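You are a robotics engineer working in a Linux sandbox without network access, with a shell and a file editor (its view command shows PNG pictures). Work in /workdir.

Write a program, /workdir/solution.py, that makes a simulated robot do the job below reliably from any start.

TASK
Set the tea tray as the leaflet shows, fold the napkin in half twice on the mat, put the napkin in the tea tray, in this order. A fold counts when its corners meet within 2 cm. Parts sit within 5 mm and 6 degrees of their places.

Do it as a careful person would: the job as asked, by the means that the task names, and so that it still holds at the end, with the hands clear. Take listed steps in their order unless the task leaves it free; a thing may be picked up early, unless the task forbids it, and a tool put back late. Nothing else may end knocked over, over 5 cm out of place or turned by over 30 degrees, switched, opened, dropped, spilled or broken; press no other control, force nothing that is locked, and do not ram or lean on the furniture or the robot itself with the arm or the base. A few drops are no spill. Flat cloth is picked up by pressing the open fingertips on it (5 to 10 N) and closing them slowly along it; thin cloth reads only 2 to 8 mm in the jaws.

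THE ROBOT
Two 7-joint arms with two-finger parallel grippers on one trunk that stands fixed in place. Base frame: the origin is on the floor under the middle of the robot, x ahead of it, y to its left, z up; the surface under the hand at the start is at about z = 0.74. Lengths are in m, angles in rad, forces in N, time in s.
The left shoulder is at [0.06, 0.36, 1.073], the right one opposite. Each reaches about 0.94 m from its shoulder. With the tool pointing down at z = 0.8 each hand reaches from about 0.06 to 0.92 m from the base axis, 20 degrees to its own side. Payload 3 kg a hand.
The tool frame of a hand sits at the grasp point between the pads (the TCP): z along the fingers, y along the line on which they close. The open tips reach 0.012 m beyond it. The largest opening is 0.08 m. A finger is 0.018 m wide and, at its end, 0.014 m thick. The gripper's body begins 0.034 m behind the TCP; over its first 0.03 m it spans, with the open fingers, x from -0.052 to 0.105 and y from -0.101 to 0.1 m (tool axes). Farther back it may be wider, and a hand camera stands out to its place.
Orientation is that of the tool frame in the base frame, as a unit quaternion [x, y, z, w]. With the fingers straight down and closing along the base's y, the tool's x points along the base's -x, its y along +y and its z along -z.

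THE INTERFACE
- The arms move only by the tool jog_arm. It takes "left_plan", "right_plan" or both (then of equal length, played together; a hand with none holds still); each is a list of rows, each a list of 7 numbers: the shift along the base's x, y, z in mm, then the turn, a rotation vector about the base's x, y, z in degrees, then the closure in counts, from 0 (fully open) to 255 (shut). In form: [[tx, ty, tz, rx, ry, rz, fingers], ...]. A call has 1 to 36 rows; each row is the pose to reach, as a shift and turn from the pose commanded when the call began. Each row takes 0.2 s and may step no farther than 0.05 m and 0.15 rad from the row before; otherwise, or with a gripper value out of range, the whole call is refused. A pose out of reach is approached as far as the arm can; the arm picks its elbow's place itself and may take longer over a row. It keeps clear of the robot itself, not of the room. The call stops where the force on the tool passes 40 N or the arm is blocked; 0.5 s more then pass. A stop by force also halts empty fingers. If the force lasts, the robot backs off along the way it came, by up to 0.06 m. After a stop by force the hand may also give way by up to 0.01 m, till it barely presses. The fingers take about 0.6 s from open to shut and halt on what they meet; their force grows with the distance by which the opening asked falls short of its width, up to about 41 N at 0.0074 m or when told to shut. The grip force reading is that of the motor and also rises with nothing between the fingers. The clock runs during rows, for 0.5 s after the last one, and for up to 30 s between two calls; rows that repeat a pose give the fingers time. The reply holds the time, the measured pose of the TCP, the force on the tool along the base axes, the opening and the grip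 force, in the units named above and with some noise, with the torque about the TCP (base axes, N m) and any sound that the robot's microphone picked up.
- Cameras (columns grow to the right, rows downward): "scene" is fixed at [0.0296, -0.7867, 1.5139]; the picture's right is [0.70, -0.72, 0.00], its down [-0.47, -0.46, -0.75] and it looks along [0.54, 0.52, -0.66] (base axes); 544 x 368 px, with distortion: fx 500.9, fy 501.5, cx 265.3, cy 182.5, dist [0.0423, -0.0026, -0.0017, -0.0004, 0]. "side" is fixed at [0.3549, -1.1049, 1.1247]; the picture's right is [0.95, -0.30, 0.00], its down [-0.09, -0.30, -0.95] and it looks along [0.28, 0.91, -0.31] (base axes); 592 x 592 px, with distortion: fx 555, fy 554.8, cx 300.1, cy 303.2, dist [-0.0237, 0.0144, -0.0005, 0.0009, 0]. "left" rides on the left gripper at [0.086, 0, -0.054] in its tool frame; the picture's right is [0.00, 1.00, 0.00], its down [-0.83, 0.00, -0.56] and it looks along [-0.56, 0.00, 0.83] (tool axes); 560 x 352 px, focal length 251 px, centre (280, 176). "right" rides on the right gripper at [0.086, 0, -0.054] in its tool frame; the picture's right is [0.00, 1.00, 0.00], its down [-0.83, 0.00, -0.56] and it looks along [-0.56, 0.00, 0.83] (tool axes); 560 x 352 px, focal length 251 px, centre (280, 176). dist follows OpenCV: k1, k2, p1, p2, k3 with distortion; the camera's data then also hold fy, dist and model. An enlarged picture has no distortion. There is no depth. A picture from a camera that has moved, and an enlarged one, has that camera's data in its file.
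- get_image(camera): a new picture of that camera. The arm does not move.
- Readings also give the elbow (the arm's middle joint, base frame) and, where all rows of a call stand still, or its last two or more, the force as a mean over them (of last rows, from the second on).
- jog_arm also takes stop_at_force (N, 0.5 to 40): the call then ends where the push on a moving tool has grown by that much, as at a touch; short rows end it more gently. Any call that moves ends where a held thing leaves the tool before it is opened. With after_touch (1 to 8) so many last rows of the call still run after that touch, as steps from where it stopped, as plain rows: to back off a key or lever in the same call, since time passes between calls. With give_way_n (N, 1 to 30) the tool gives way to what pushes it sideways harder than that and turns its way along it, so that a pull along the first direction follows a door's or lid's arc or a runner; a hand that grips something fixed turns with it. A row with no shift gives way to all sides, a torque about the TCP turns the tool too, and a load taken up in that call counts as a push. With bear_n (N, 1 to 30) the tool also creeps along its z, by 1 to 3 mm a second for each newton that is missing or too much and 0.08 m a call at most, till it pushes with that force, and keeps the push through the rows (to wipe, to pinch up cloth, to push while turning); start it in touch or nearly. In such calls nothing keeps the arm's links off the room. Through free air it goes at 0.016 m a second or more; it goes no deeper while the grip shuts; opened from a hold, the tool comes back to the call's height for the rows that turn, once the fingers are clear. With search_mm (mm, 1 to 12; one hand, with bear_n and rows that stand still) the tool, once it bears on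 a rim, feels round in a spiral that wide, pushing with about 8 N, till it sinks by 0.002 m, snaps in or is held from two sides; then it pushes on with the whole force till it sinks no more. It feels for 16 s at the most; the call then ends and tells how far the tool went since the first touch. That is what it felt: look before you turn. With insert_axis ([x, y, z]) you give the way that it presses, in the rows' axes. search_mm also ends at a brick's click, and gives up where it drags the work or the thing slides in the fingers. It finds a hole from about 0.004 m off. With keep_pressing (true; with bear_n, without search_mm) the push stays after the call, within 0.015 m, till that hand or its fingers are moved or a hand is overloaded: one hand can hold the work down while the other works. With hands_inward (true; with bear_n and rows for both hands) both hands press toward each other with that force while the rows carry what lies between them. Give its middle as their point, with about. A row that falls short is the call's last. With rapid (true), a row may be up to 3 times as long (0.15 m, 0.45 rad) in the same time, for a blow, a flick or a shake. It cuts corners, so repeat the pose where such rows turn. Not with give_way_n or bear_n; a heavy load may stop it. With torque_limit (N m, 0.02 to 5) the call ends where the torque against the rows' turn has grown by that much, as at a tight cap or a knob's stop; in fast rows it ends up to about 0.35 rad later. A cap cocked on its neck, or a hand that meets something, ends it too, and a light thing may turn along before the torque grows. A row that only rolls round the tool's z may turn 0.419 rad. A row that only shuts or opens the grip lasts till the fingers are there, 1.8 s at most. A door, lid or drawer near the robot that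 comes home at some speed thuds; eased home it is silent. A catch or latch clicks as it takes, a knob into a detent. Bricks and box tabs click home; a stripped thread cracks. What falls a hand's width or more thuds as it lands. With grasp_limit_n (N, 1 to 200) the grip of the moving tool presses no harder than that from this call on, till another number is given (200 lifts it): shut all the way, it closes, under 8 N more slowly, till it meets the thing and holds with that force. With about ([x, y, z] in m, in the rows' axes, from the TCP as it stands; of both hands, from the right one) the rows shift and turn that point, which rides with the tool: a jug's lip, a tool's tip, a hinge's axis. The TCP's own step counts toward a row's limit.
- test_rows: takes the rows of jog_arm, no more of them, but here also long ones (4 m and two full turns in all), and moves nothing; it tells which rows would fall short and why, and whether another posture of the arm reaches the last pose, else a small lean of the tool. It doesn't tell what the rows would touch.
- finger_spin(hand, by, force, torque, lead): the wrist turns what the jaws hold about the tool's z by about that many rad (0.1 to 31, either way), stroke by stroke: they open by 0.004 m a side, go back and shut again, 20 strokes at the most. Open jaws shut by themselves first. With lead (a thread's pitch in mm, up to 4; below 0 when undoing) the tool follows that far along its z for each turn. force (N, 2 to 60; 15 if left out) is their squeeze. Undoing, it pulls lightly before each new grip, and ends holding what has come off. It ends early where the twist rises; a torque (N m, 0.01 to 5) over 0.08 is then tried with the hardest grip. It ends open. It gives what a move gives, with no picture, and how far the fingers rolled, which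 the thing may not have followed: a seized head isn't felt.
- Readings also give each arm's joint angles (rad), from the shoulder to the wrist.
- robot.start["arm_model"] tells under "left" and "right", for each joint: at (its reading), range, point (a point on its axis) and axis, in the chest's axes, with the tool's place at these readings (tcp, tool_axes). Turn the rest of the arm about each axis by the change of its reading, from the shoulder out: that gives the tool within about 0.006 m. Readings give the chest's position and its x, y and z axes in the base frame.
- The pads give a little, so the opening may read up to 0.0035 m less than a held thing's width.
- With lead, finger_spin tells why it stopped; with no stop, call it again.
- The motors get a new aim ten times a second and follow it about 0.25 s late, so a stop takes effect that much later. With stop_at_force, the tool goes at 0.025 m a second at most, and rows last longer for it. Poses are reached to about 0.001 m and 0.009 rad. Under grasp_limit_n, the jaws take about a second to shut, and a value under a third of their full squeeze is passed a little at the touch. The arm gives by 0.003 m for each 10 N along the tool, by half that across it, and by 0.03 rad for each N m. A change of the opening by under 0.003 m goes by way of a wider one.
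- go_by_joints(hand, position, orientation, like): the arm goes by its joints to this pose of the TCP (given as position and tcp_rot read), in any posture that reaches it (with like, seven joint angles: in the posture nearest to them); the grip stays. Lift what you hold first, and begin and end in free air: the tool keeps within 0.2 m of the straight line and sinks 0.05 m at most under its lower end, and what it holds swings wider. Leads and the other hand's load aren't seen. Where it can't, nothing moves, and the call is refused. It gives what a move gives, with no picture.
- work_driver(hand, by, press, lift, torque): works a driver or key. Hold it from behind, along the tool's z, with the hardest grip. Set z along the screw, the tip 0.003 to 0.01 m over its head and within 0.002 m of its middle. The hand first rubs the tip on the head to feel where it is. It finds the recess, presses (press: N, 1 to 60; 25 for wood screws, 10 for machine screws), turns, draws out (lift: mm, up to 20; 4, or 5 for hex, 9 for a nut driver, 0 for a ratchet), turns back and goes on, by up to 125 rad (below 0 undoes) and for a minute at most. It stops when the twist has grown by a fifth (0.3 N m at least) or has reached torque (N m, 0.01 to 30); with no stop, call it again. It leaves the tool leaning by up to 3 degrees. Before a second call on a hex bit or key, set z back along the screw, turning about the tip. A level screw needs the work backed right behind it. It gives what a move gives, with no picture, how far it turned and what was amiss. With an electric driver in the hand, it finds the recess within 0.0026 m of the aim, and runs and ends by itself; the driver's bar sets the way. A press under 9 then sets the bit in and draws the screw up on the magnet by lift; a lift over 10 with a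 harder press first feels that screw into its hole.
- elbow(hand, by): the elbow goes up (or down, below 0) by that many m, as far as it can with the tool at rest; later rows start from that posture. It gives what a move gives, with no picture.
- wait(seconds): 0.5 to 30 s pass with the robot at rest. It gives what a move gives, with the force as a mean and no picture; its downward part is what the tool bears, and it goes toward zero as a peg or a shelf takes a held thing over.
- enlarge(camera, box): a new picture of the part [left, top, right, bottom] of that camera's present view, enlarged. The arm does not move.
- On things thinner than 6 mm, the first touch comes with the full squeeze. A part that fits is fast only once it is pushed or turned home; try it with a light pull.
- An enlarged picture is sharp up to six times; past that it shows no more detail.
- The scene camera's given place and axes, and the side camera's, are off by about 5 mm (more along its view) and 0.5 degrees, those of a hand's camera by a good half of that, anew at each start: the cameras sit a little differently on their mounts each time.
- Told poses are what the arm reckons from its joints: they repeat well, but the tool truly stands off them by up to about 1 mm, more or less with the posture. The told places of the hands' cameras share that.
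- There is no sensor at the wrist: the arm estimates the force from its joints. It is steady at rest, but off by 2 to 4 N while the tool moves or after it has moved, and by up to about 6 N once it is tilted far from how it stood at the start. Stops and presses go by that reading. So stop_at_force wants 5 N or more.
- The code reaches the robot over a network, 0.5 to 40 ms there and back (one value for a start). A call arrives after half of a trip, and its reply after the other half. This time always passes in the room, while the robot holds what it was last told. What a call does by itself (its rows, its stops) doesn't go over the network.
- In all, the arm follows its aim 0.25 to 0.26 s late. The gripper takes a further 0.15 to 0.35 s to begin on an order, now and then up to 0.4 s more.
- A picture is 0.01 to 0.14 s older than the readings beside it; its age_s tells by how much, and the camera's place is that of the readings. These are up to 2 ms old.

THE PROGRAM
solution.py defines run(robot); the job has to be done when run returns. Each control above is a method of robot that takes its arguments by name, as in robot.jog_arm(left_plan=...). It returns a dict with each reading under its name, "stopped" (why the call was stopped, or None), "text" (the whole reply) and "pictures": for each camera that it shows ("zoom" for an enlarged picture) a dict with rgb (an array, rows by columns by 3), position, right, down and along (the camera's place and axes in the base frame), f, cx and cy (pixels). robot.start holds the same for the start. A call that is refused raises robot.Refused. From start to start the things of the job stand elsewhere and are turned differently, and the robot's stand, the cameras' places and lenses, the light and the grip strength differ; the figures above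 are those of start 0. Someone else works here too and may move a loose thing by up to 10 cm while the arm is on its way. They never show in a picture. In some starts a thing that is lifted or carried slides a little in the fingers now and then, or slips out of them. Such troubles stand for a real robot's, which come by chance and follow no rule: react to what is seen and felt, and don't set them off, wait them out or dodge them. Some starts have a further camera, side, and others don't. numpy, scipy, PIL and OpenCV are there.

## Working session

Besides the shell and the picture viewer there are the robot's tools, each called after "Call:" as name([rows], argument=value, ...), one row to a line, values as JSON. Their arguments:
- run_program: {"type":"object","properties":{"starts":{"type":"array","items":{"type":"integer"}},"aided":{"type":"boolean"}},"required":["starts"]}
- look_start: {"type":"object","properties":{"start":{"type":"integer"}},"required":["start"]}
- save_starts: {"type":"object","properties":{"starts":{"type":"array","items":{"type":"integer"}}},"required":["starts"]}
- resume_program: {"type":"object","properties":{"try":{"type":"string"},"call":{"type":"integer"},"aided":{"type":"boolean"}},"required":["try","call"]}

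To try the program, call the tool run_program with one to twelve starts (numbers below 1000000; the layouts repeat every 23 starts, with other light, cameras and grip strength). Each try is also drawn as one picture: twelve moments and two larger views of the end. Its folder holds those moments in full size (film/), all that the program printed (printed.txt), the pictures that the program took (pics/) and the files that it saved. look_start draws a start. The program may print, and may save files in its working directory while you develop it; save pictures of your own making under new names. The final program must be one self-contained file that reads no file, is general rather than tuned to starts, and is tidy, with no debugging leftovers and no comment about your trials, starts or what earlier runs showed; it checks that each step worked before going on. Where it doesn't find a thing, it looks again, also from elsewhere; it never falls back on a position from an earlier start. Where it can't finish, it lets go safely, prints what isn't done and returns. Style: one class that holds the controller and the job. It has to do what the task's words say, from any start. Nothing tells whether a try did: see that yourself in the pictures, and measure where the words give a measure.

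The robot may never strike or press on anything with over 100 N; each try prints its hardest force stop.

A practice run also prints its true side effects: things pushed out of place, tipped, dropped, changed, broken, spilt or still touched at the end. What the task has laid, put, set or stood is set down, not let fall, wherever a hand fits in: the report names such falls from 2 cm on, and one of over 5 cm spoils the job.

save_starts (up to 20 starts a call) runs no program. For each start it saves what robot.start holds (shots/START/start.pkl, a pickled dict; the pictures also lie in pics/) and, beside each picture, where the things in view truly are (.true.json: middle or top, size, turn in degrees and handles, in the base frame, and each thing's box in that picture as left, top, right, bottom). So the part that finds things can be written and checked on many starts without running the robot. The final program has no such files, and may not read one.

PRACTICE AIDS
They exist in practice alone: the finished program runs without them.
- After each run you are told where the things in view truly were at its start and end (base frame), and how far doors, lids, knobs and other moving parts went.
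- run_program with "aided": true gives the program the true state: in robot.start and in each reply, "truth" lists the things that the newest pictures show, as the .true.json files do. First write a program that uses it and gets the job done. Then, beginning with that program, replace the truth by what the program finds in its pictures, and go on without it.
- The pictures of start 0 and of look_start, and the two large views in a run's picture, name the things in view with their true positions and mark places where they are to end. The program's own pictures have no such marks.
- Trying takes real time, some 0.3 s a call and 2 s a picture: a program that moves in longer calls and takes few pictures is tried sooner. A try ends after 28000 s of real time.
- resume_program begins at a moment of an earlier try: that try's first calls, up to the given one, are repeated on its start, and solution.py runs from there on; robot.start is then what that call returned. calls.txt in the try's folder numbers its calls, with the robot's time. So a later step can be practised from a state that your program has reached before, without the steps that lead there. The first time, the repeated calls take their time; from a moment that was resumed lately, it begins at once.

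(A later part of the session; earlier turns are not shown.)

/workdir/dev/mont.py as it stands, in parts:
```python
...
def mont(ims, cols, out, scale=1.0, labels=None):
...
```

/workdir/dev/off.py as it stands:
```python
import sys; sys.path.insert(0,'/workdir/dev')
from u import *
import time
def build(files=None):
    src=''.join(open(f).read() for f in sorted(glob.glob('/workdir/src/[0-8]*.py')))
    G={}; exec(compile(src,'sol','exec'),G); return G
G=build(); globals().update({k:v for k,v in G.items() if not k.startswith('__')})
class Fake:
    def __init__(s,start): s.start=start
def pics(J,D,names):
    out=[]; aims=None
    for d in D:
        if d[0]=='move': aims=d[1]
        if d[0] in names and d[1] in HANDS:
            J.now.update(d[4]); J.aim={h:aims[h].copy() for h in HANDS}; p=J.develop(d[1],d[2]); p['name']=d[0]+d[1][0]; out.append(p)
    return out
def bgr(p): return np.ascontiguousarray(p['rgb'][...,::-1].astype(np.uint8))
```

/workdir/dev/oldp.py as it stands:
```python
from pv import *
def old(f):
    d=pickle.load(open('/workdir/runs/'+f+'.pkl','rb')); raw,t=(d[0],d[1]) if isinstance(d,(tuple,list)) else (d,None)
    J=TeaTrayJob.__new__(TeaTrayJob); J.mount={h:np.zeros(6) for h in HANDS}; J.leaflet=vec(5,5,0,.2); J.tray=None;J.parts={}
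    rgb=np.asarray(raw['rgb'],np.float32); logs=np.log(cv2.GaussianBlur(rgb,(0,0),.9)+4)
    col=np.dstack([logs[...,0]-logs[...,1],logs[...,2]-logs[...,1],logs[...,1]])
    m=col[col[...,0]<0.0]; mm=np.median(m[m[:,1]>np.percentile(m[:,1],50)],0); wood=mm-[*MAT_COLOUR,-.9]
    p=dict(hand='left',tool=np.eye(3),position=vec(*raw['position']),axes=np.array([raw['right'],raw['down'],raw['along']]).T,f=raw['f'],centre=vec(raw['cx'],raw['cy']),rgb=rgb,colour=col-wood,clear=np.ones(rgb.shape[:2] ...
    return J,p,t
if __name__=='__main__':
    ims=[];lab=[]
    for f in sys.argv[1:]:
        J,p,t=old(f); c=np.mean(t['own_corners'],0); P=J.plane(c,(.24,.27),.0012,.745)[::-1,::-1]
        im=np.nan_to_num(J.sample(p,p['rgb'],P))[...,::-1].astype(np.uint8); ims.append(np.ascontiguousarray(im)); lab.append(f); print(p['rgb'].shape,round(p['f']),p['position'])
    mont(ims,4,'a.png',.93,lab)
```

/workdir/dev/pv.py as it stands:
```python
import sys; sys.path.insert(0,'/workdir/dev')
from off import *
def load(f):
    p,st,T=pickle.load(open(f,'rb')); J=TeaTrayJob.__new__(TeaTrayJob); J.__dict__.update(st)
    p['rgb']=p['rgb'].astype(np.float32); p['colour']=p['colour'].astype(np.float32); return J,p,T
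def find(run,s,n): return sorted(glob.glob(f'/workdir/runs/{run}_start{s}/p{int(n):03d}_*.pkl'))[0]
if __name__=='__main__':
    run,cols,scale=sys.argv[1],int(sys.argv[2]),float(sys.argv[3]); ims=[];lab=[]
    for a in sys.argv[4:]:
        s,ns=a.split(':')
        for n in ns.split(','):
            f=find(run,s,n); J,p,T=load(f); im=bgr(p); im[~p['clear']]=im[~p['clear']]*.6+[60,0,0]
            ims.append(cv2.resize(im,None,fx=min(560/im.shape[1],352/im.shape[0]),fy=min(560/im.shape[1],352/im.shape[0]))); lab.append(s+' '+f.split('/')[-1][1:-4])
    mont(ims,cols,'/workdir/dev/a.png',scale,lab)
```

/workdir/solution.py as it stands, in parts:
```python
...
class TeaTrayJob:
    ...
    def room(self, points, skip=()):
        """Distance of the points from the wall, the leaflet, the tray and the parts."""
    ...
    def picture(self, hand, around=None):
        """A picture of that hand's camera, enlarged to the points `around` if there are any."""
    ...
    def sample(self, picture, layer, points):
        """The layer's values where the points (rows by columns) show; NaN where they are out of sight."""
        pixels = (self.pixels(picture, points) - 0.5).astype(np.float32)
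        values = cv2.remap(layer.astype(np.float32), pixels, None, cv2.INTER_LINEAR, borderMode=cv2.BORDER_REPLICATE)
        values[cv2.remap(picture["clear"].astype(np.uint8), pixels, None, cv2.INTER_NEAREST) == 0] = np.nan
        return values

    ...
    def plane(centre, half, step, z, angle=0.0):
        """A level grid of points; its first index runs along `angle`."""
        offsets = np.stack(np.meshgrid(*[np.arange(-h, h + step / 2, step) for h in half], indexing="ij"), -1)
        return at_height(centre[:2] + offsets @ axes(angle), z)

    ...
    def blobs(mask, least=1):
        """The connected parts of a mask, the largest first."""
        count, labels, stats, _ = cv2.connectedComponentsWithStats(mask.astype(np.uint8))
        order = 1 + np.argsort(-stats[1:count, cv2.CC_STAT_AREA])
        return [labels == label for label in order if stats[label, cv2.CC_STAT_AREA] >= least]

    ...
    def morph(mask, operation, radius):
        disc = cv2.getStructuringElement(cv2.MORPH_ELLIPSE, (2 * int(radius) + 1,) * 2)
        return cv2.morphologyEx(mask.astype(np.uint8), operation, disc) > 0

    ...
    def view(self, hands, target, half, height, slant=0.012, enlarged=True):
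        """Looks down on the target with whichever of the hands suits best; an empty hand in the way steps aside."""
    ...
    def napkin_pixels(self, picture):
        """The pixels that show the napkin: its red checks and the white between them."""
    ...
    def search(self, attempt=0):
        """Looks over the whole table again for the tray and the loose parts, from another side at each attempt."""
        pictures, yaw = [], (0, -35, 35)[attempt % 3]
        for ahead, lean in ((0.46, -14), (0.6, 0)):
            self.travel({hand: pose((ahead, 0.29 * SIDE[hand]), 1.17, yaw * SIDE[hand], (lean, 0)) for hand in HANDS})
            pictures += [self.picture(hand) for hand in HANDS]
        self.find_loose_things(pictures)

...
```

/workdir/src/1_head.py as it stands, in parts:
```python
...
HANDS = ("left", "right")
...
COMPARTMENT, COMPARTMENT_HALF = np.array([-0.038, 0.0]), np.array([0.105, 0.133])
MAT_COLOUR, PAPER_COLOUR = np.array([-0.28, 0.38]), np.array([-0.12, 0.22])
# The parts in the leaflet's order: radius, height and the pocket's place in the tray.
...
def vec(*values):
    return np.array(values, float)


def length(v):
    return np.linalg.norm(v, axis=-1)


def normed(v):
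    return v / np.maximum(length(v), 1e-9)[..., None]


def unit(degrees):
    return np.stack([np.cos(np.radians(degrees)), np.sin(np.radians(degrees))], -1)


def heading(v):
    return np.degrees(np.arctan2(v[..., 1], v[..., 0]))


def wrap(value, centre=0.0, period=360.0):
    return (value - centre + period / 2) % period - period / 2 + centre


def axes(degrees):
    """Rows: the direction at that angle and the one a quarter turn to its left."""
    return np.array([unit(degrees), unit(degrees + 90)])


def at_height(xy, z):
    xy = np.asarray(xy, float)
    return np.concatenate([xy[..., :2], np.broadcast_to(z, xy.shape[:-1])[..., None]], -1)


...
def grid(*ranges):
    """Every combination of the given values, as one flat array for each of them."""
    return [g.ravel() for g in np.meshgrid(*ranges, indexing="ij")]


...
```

View /workdir/dev/a.png

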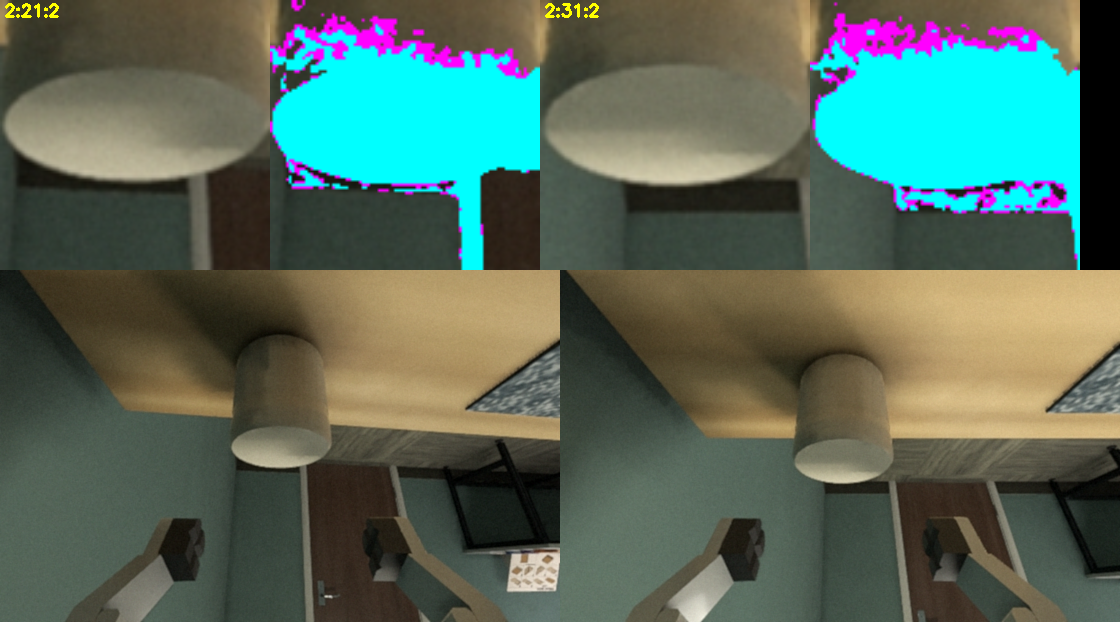

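```bash
cd /workdir/dev; sed -i "s/    return J,p,t/    return J,p,[x for x in t if x['name']=='napkin'][0]/" oldp.py; python3 oldp.py 009_start12/v00_top 009_start12/v01_lay 009_start12/v02_tri 009_start12/v06_flat 009_start15/v07_flat 009_start6/v04_flat 009_start9/v05_flat 010_start9/v02_flat 016_start9/v01_flat 017_start9/v01_flat 017_start9/v06_fold1 029_start9/v04_fold2 > /tmp/o; head -2 /tmp/o
```

```text
(352, 560, 3) 357 [ 0.3867 -0.0531  1.1304]
(352, 560, 3) 357 [ 0.3875 -0.0529  1.1294]
```

View /workdir/dev/a.png

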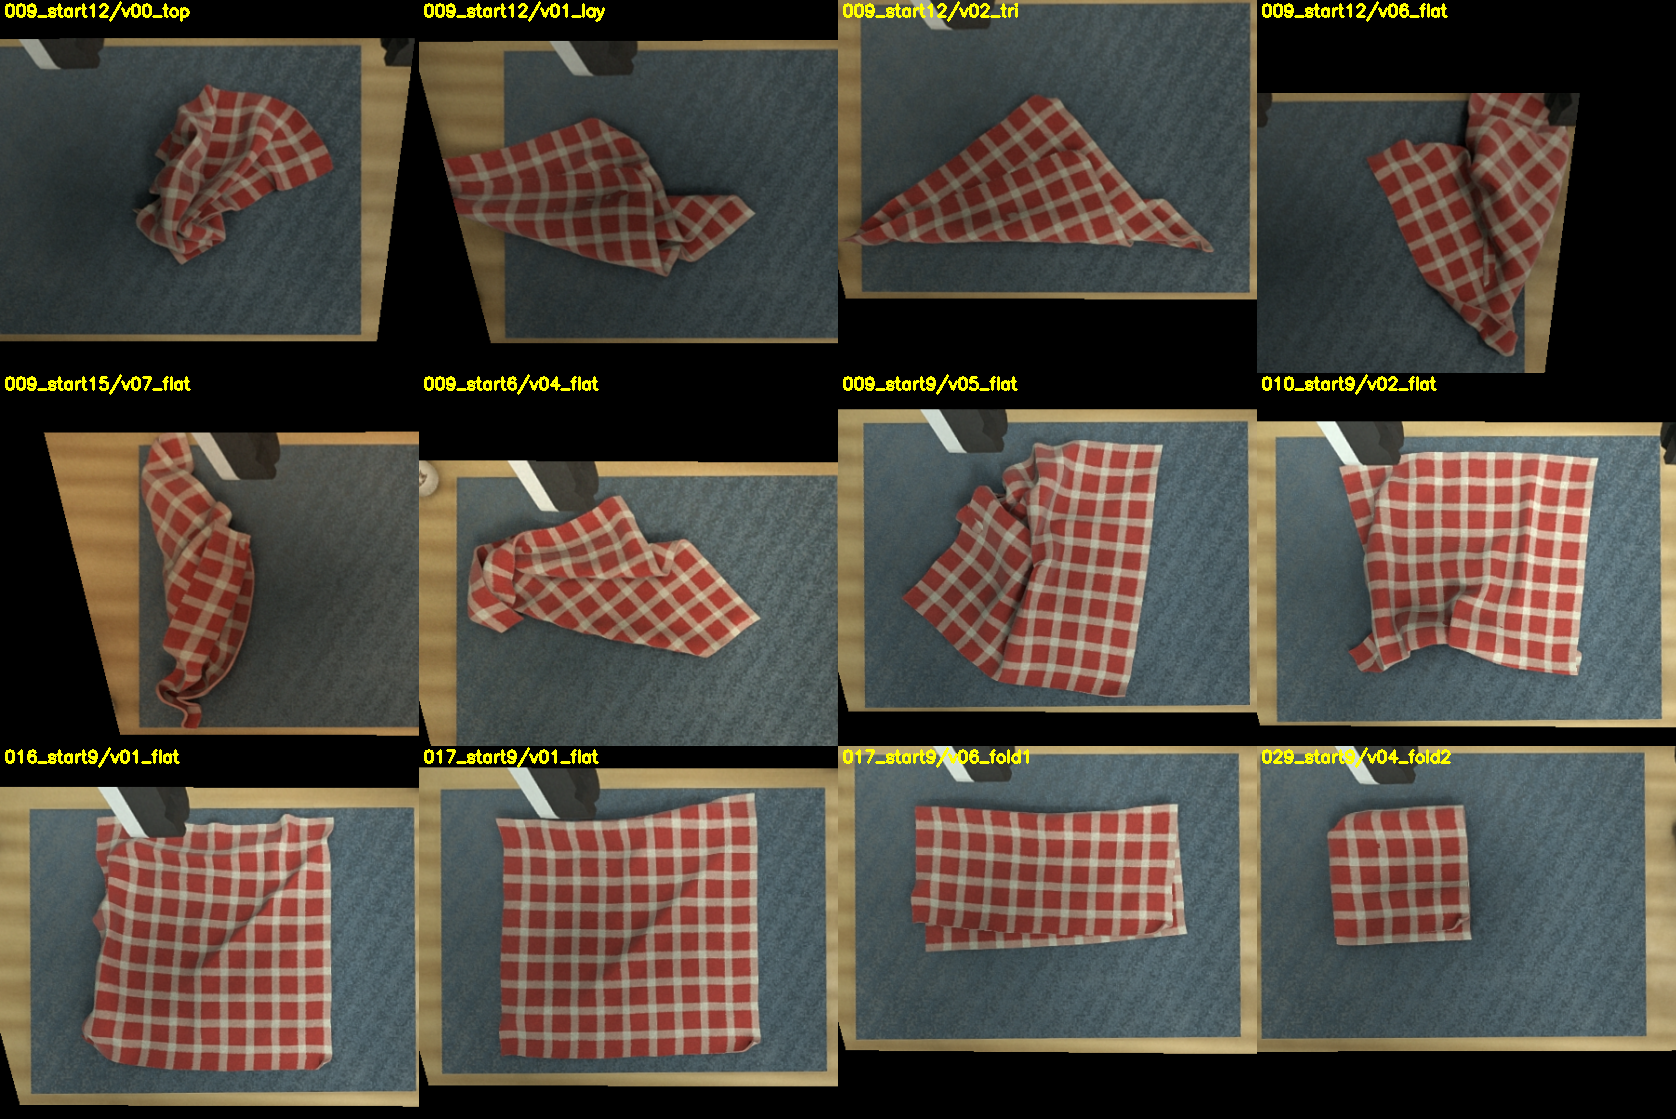

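```bash
cd /workdir; awk '/^def run/{p=1} p' runs/017_start9/solution.py | head -8 | cut -c1-200; grep -v "^\s*$" runs/017_start9/printed.txt | cut -c1-330 | head -8
cat > src/6_cloth_see.py <<'E'
    # ---------------------------------------------------------------- seeing the napkin

    def flatten(self, picture, centre, half):
        """The picture laid on the mat: where it shows the napkin, and how red that is there."""
        points = self.plane(centre, (half, half), CELL, CLOTH_Z)
        shows = self.sample(picture, self.napkin_pixels(picture), points)
        red = self.sample(picture, np.clip(picture["colour"][..., 0] + 0.1, 0, 0.9), points)
        return dict(points=points[..., :2], layers=np.dstack([shows, red]))

    def look_at_napkin(self, hands=HANDS, height=0.48):
        """A view of the whole napkin from above, with its outline and the corners that lie clear."""
        for attempt in range(6):
            if not len(self.napkin):
                self.search(attempt)
                continue
            middle = (self.napkin.min(0) + self.napkin.max(0)) / 2
            half = length(self.napkin - middle).max() + 0.05 + 0.03 * attempt
            cloth = self.flatten(self.view(hands, middle, half, height + 0.02 * attempt), middle, 0.4)
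            shows = cloth["layers"][..., 0]
            pieces = self.blobs((shows > 0.5) & (self.room(at_height(cloth["points"], 0.78), ["tray"]) > 0.004), 1500)
            self.napkin = cloth["points"][pieces[0]][::40] if pieces else np.zeros((0, 2))
            if not pieces:
                continue
            cut = self.morph(pieces[0], cv2.MORPH_DILATE, 2) & np.isnan(shows)
            for hand in set(HANDS) - set(hands):
                cut &= length(cloth["points"] - self.aim[hand][:2]) > 0.22
            if cut.sum() < 30 or attempt >= 2:
                return self.describe(cloth, ndimage.binary_fill_holes(pieces[0]))
        raise RuntimeError("the napkin was not found")

    def describe(self, cloth, mask):
        shows = cloth["layers"][..., 0]
        shows[...] = np.where(np.isnan(shows), np.nan, mask)
        cloth.update(inside=cloth["points"][mask], area=mask.sum() * CELL ** 2, tips=self.tips(cloth))
        corners = [self.fit_corner(cloth, *tip) for tip in cloth["tips"]]
        cloth["corners"] = []
        for corner in sorted(corners, key=lambda corner: -corner["score"]):
            if corner["score"] > 0.55 and all(length(corner["at"] - other["at"]) > 0.02 for other in cloth["corners"]):
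                corner["walks"] = [self.walk(cloth, corner, edge) for edge in (0, 1)]
                cloth["corners"].append(corner)
        return cloth

    def tips(self, cloth):
        """The points at which the outline juts out, each with the direction that leads into the cloth."""
        shows, radius = cloth["layers"][..., 0], int(0.024 / CELL)
        mask = shows > 0.5
        disc = cv2.getStructuringElement(cv2.MORPH_ELLIPSE, (2 * radius + 1,) * 2) / (np.pi * radius ** 2)
        share = cv2.filter2D(np.nan_to_num(shows, nan=1.0), -1, disc)
        rim = mask & ~self.morph(mask, cv2.MORPH_ERODE, 1) & (share < 0.4)
        inside, tips = cloth["points"][mask], []
        for point in cloth["points"][rim][np.argsort(share[rim])]:
            if all(length(point - tip) > 0.025 for tip, _ in tips):
                tips.append((point, normed(inside[length(inside - point) < 0.04].mean(0) - point)))
        return tips[:12]

    @staticmethod
    def read(cloth, points):
        """The view's layers at points of the mat, given as rows by columns."""
        cells = ((points - cloth["points"][0, 0]) / CELL).astype(np.float32)
        return cv2.remap(cloth["layers"], cells[..., 1], cells[..., 0], cv2.INTER_LINEAR, borderValue=(np.nan,) * 4)

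    @staticmethod
    def plaid(material):
        """How red the napkin is at these places, measured from its white corner."""
        white = np.clip(0.5 + (PLAID / 6 - abs(wrap(material - PLAID / 6, 0, PLAID))) / 0.003, 0, 1)
        return (1 - 0.7 * white[..., 0]) * (1 - 0.7 * white[..., 1])

    def fit_patch(self, cloth, place, offsets, red, inside, stages):
        """Moves a patch, given as offsets from a place (x, y, angle), to where it fits best: (score, place)."""
        known = np.isfinite(inside)
        plain = inside > 0.5
        red = normed(red[plain] - red[plain].mean())
        for reach, swing in stages:
            places = place + np.stack(grid(*[np.linspace(-r, r, 7) for r in (*np.broadcast_to(reach, 2), swing)]), -1)
            places[:, :2] = place[:2] + (places[:, :2] - place[:2]) @ axes(place[2])
            points = places[:, None, :2] + offsets[:, :1] * unit(places[:, 2])[:, None] + offsets[:, 1:] * unit(places[:, 2] + 90)[:, None]
            shows, seen = np.moveaxis(self.read(cloth, points), -1, 0)
            seen = np.nan_to_num(seen[:, plain], nan=0.45)
            wrong = np.nan_to_num(abs(shows - inside), nan=0.3)
            scores = normed(seen - seen.mean(1, keepdims=True)) @ red - wrong[:, plain].mean(1)
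            if (known & ~plain).any():
                scores -= 0.8 * wrong[:, known & ~plain].mean(1)
            place = places[np.argmax(scores)]
        return scores.max(), place

    def fit_corner(self, cloth, tip, inward):
        """The napkin's corner that fits a tip best: its place, its two edges and where in the plaid they begin."""
        steps = np.r_[-0.009, -0.006, -0.003, np.arange(0.002, 0.047, 0.003)]
        offsets = np.stack(grid(steps, steps), -1)
        inside = (offsets > 0).all(1).astype(float)
        fits = []
        for begins in itertools.product((0, PLAID / 3), repeat=2):
            fits.append((*self.fit_patch(cloth, vec(*tip, heading(inward) - 45), offsets, self.plaid(offsets + begins), inside,
                                         ((0.006, 21), (0.002, 6))), begins))
        score, place, begins = max(fits, key=lambda fit: fit[0])
        return dict(score=score, at=place[:2], edges=axes(place[2]), begins=vec(*begins))

    def walk(self, cloth, corner, edge, bare=True):
        """Follows one edge of a corner check by check while it lies flat; returns its points, one for each check."""
        inward = 1 - 2 * edge
        along, across = grid(np.arange(-0.03, 0.003, 0.003), np.r_[-0.009, -0.006, -0.003, np.arange(0.002, 0.036, 0.003)])
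        red = self.plaid(np.c_[along, across] + corner["begins"][::inward])
        inside = np.where(across > 0, 1, 0 if bare else np.nan)
        place, points = vec(*corner["at"], heading(corner["edges"][edge])), [corner["at"]]
        for _ in range(9):
            guess = place + vec(*(PLAID * unit(place[2])), 0)
            score, place = self.fit_patch(cloth, guess, np.c_[along, inward * across], red, inside, ((0.006, 12), (0.0015, 4)))
            if score < 0.55:
                break
            points.append(place[:2])
        return np.array(points)

E
python3 - <<'E'
s=open('/workdir/src/1_head.py').read()
s=s.replace("MAT_COLOUR, PAPER","NAPKIN, PLAID, CLOTH_Z, CELL = 0.33, 0.033, 0.745, 0.0015\nMAT_COLOUR, PAPER",1)
open('/workdir/src/1_head.py','w').write(s)
E
cd dev; cat >> pv.py <<'E'
def draw(J,p,cloth,t=None,half=(.25,.28),res=.0012,c=None):
    if c is None: c=(cloth['inside'].min(0)+cloth['inside'].max(0))/2
    P=J.plane(c,half,res,.745)[::-1,::-1]; im=np.ascontiguousarray(np.nan_to_num(J.sample(p,p['rgb'],P))[...,::-1].astype(np.uint8))
    Q=lambda q: tuple(np.round(((P[0,0,:2]-np.array(q[:2]))/res)[::-1]).astype(int).tolist())
    if cloth:
        m=(J.read(cloth,P[...,:2])[...,0]>.5).astype(np.uint8); cv2.drawContours(im,cv2.findContours(m,0,1)[0],-1,(160,160,0),1)
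        for tip,d in cloth['tips']: cv2.line(im,Q(tip),Q(tip-.012*d),(255,0,255),1)
        for k in cloth['corners']:
            for e,w in zip(k['edges'],k['walks']):
                cv2.line(im,Q(k['at']),Q(k['at']+.03*e),(0,255,0),1)
                for q in w[1:]: cv2.circle(im,Q(q),2,(0,255,0),-1)
            cv2.putText(im,f"{k['score']:.2f}"+''.join('WR'[int(b>0)] for b in k['begins']),Q(k['at']+[.012,.02]),0,.42,(0,255,0),1)
    if t:
        for q in t['own_corners']: cv2.circle(im,Q(q),6,(0,255,255),1)
    return im,Q
E
python3 - <<'E'
s=open('pv.py').read(); a=s.index("if __name__=="); b=s.index("def draw(")
open('pv.py','w').write(s[:a]+s[b:]+s[a:b])
s=open('oldp.py').read(); s=s[:s.index('if __name__')]+'''if __name__=='__main__':
    ims=[];lab=[]
    for f in sys.argv[1:]:
        J,p,t=old(f); c=np.mean(t['own_corners'],0); t0=time.time(); cl=J.flatten(p,c,.4); m=J.blobs(cl['layers'][...,0]>.5)[0]; J.describe(cl,ndimage.binary_fill_holes(m))
        ims.append(draw(J,p,cl,t)[0]); lab.append(f"{f} {cl['area']/.33**2:.2f} {time.time()-t0:.1f}s")
    mont(ims,4,'a.png',.9,lab)
'''
open('oldp.py','w').write(s)
E
python3 oldp.py 009_start12/v00_top 009_start12/v01_lay 009_start12/v02_tri 009_start6/v00_top 009_start15/v00_top 009_start6/v04_flat 009_start9/v05_flat 010_start9/v02_flat 016_start9/v01_flat 017_start9/v01_flat 017_start9/v06_fold1 029_start9/v04_fold2
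```

```text
def run(robot):
    s=F(robot); m=s.m
    s.go(right=[((.5,-.25,1.05),ori(90))],left=[((.5,.4,1.05),ori(-90))])
    A,Bc=V(.655,.252,0),V(.673,-.073,0)
    w=52; 
    s.pin2((A-.02*U(95)-(w/2000-.002)*U(5),ori(-85),-w/2000*U(5)),(Bc+.02*U(84)-(w/2000-.002)*U(-6),ori(84),-w/2000*U(-6)),width=w)
    s.d=.145
    s.two((.58,.85),(.45,1.05),(.30,1.09),hold=3)
```

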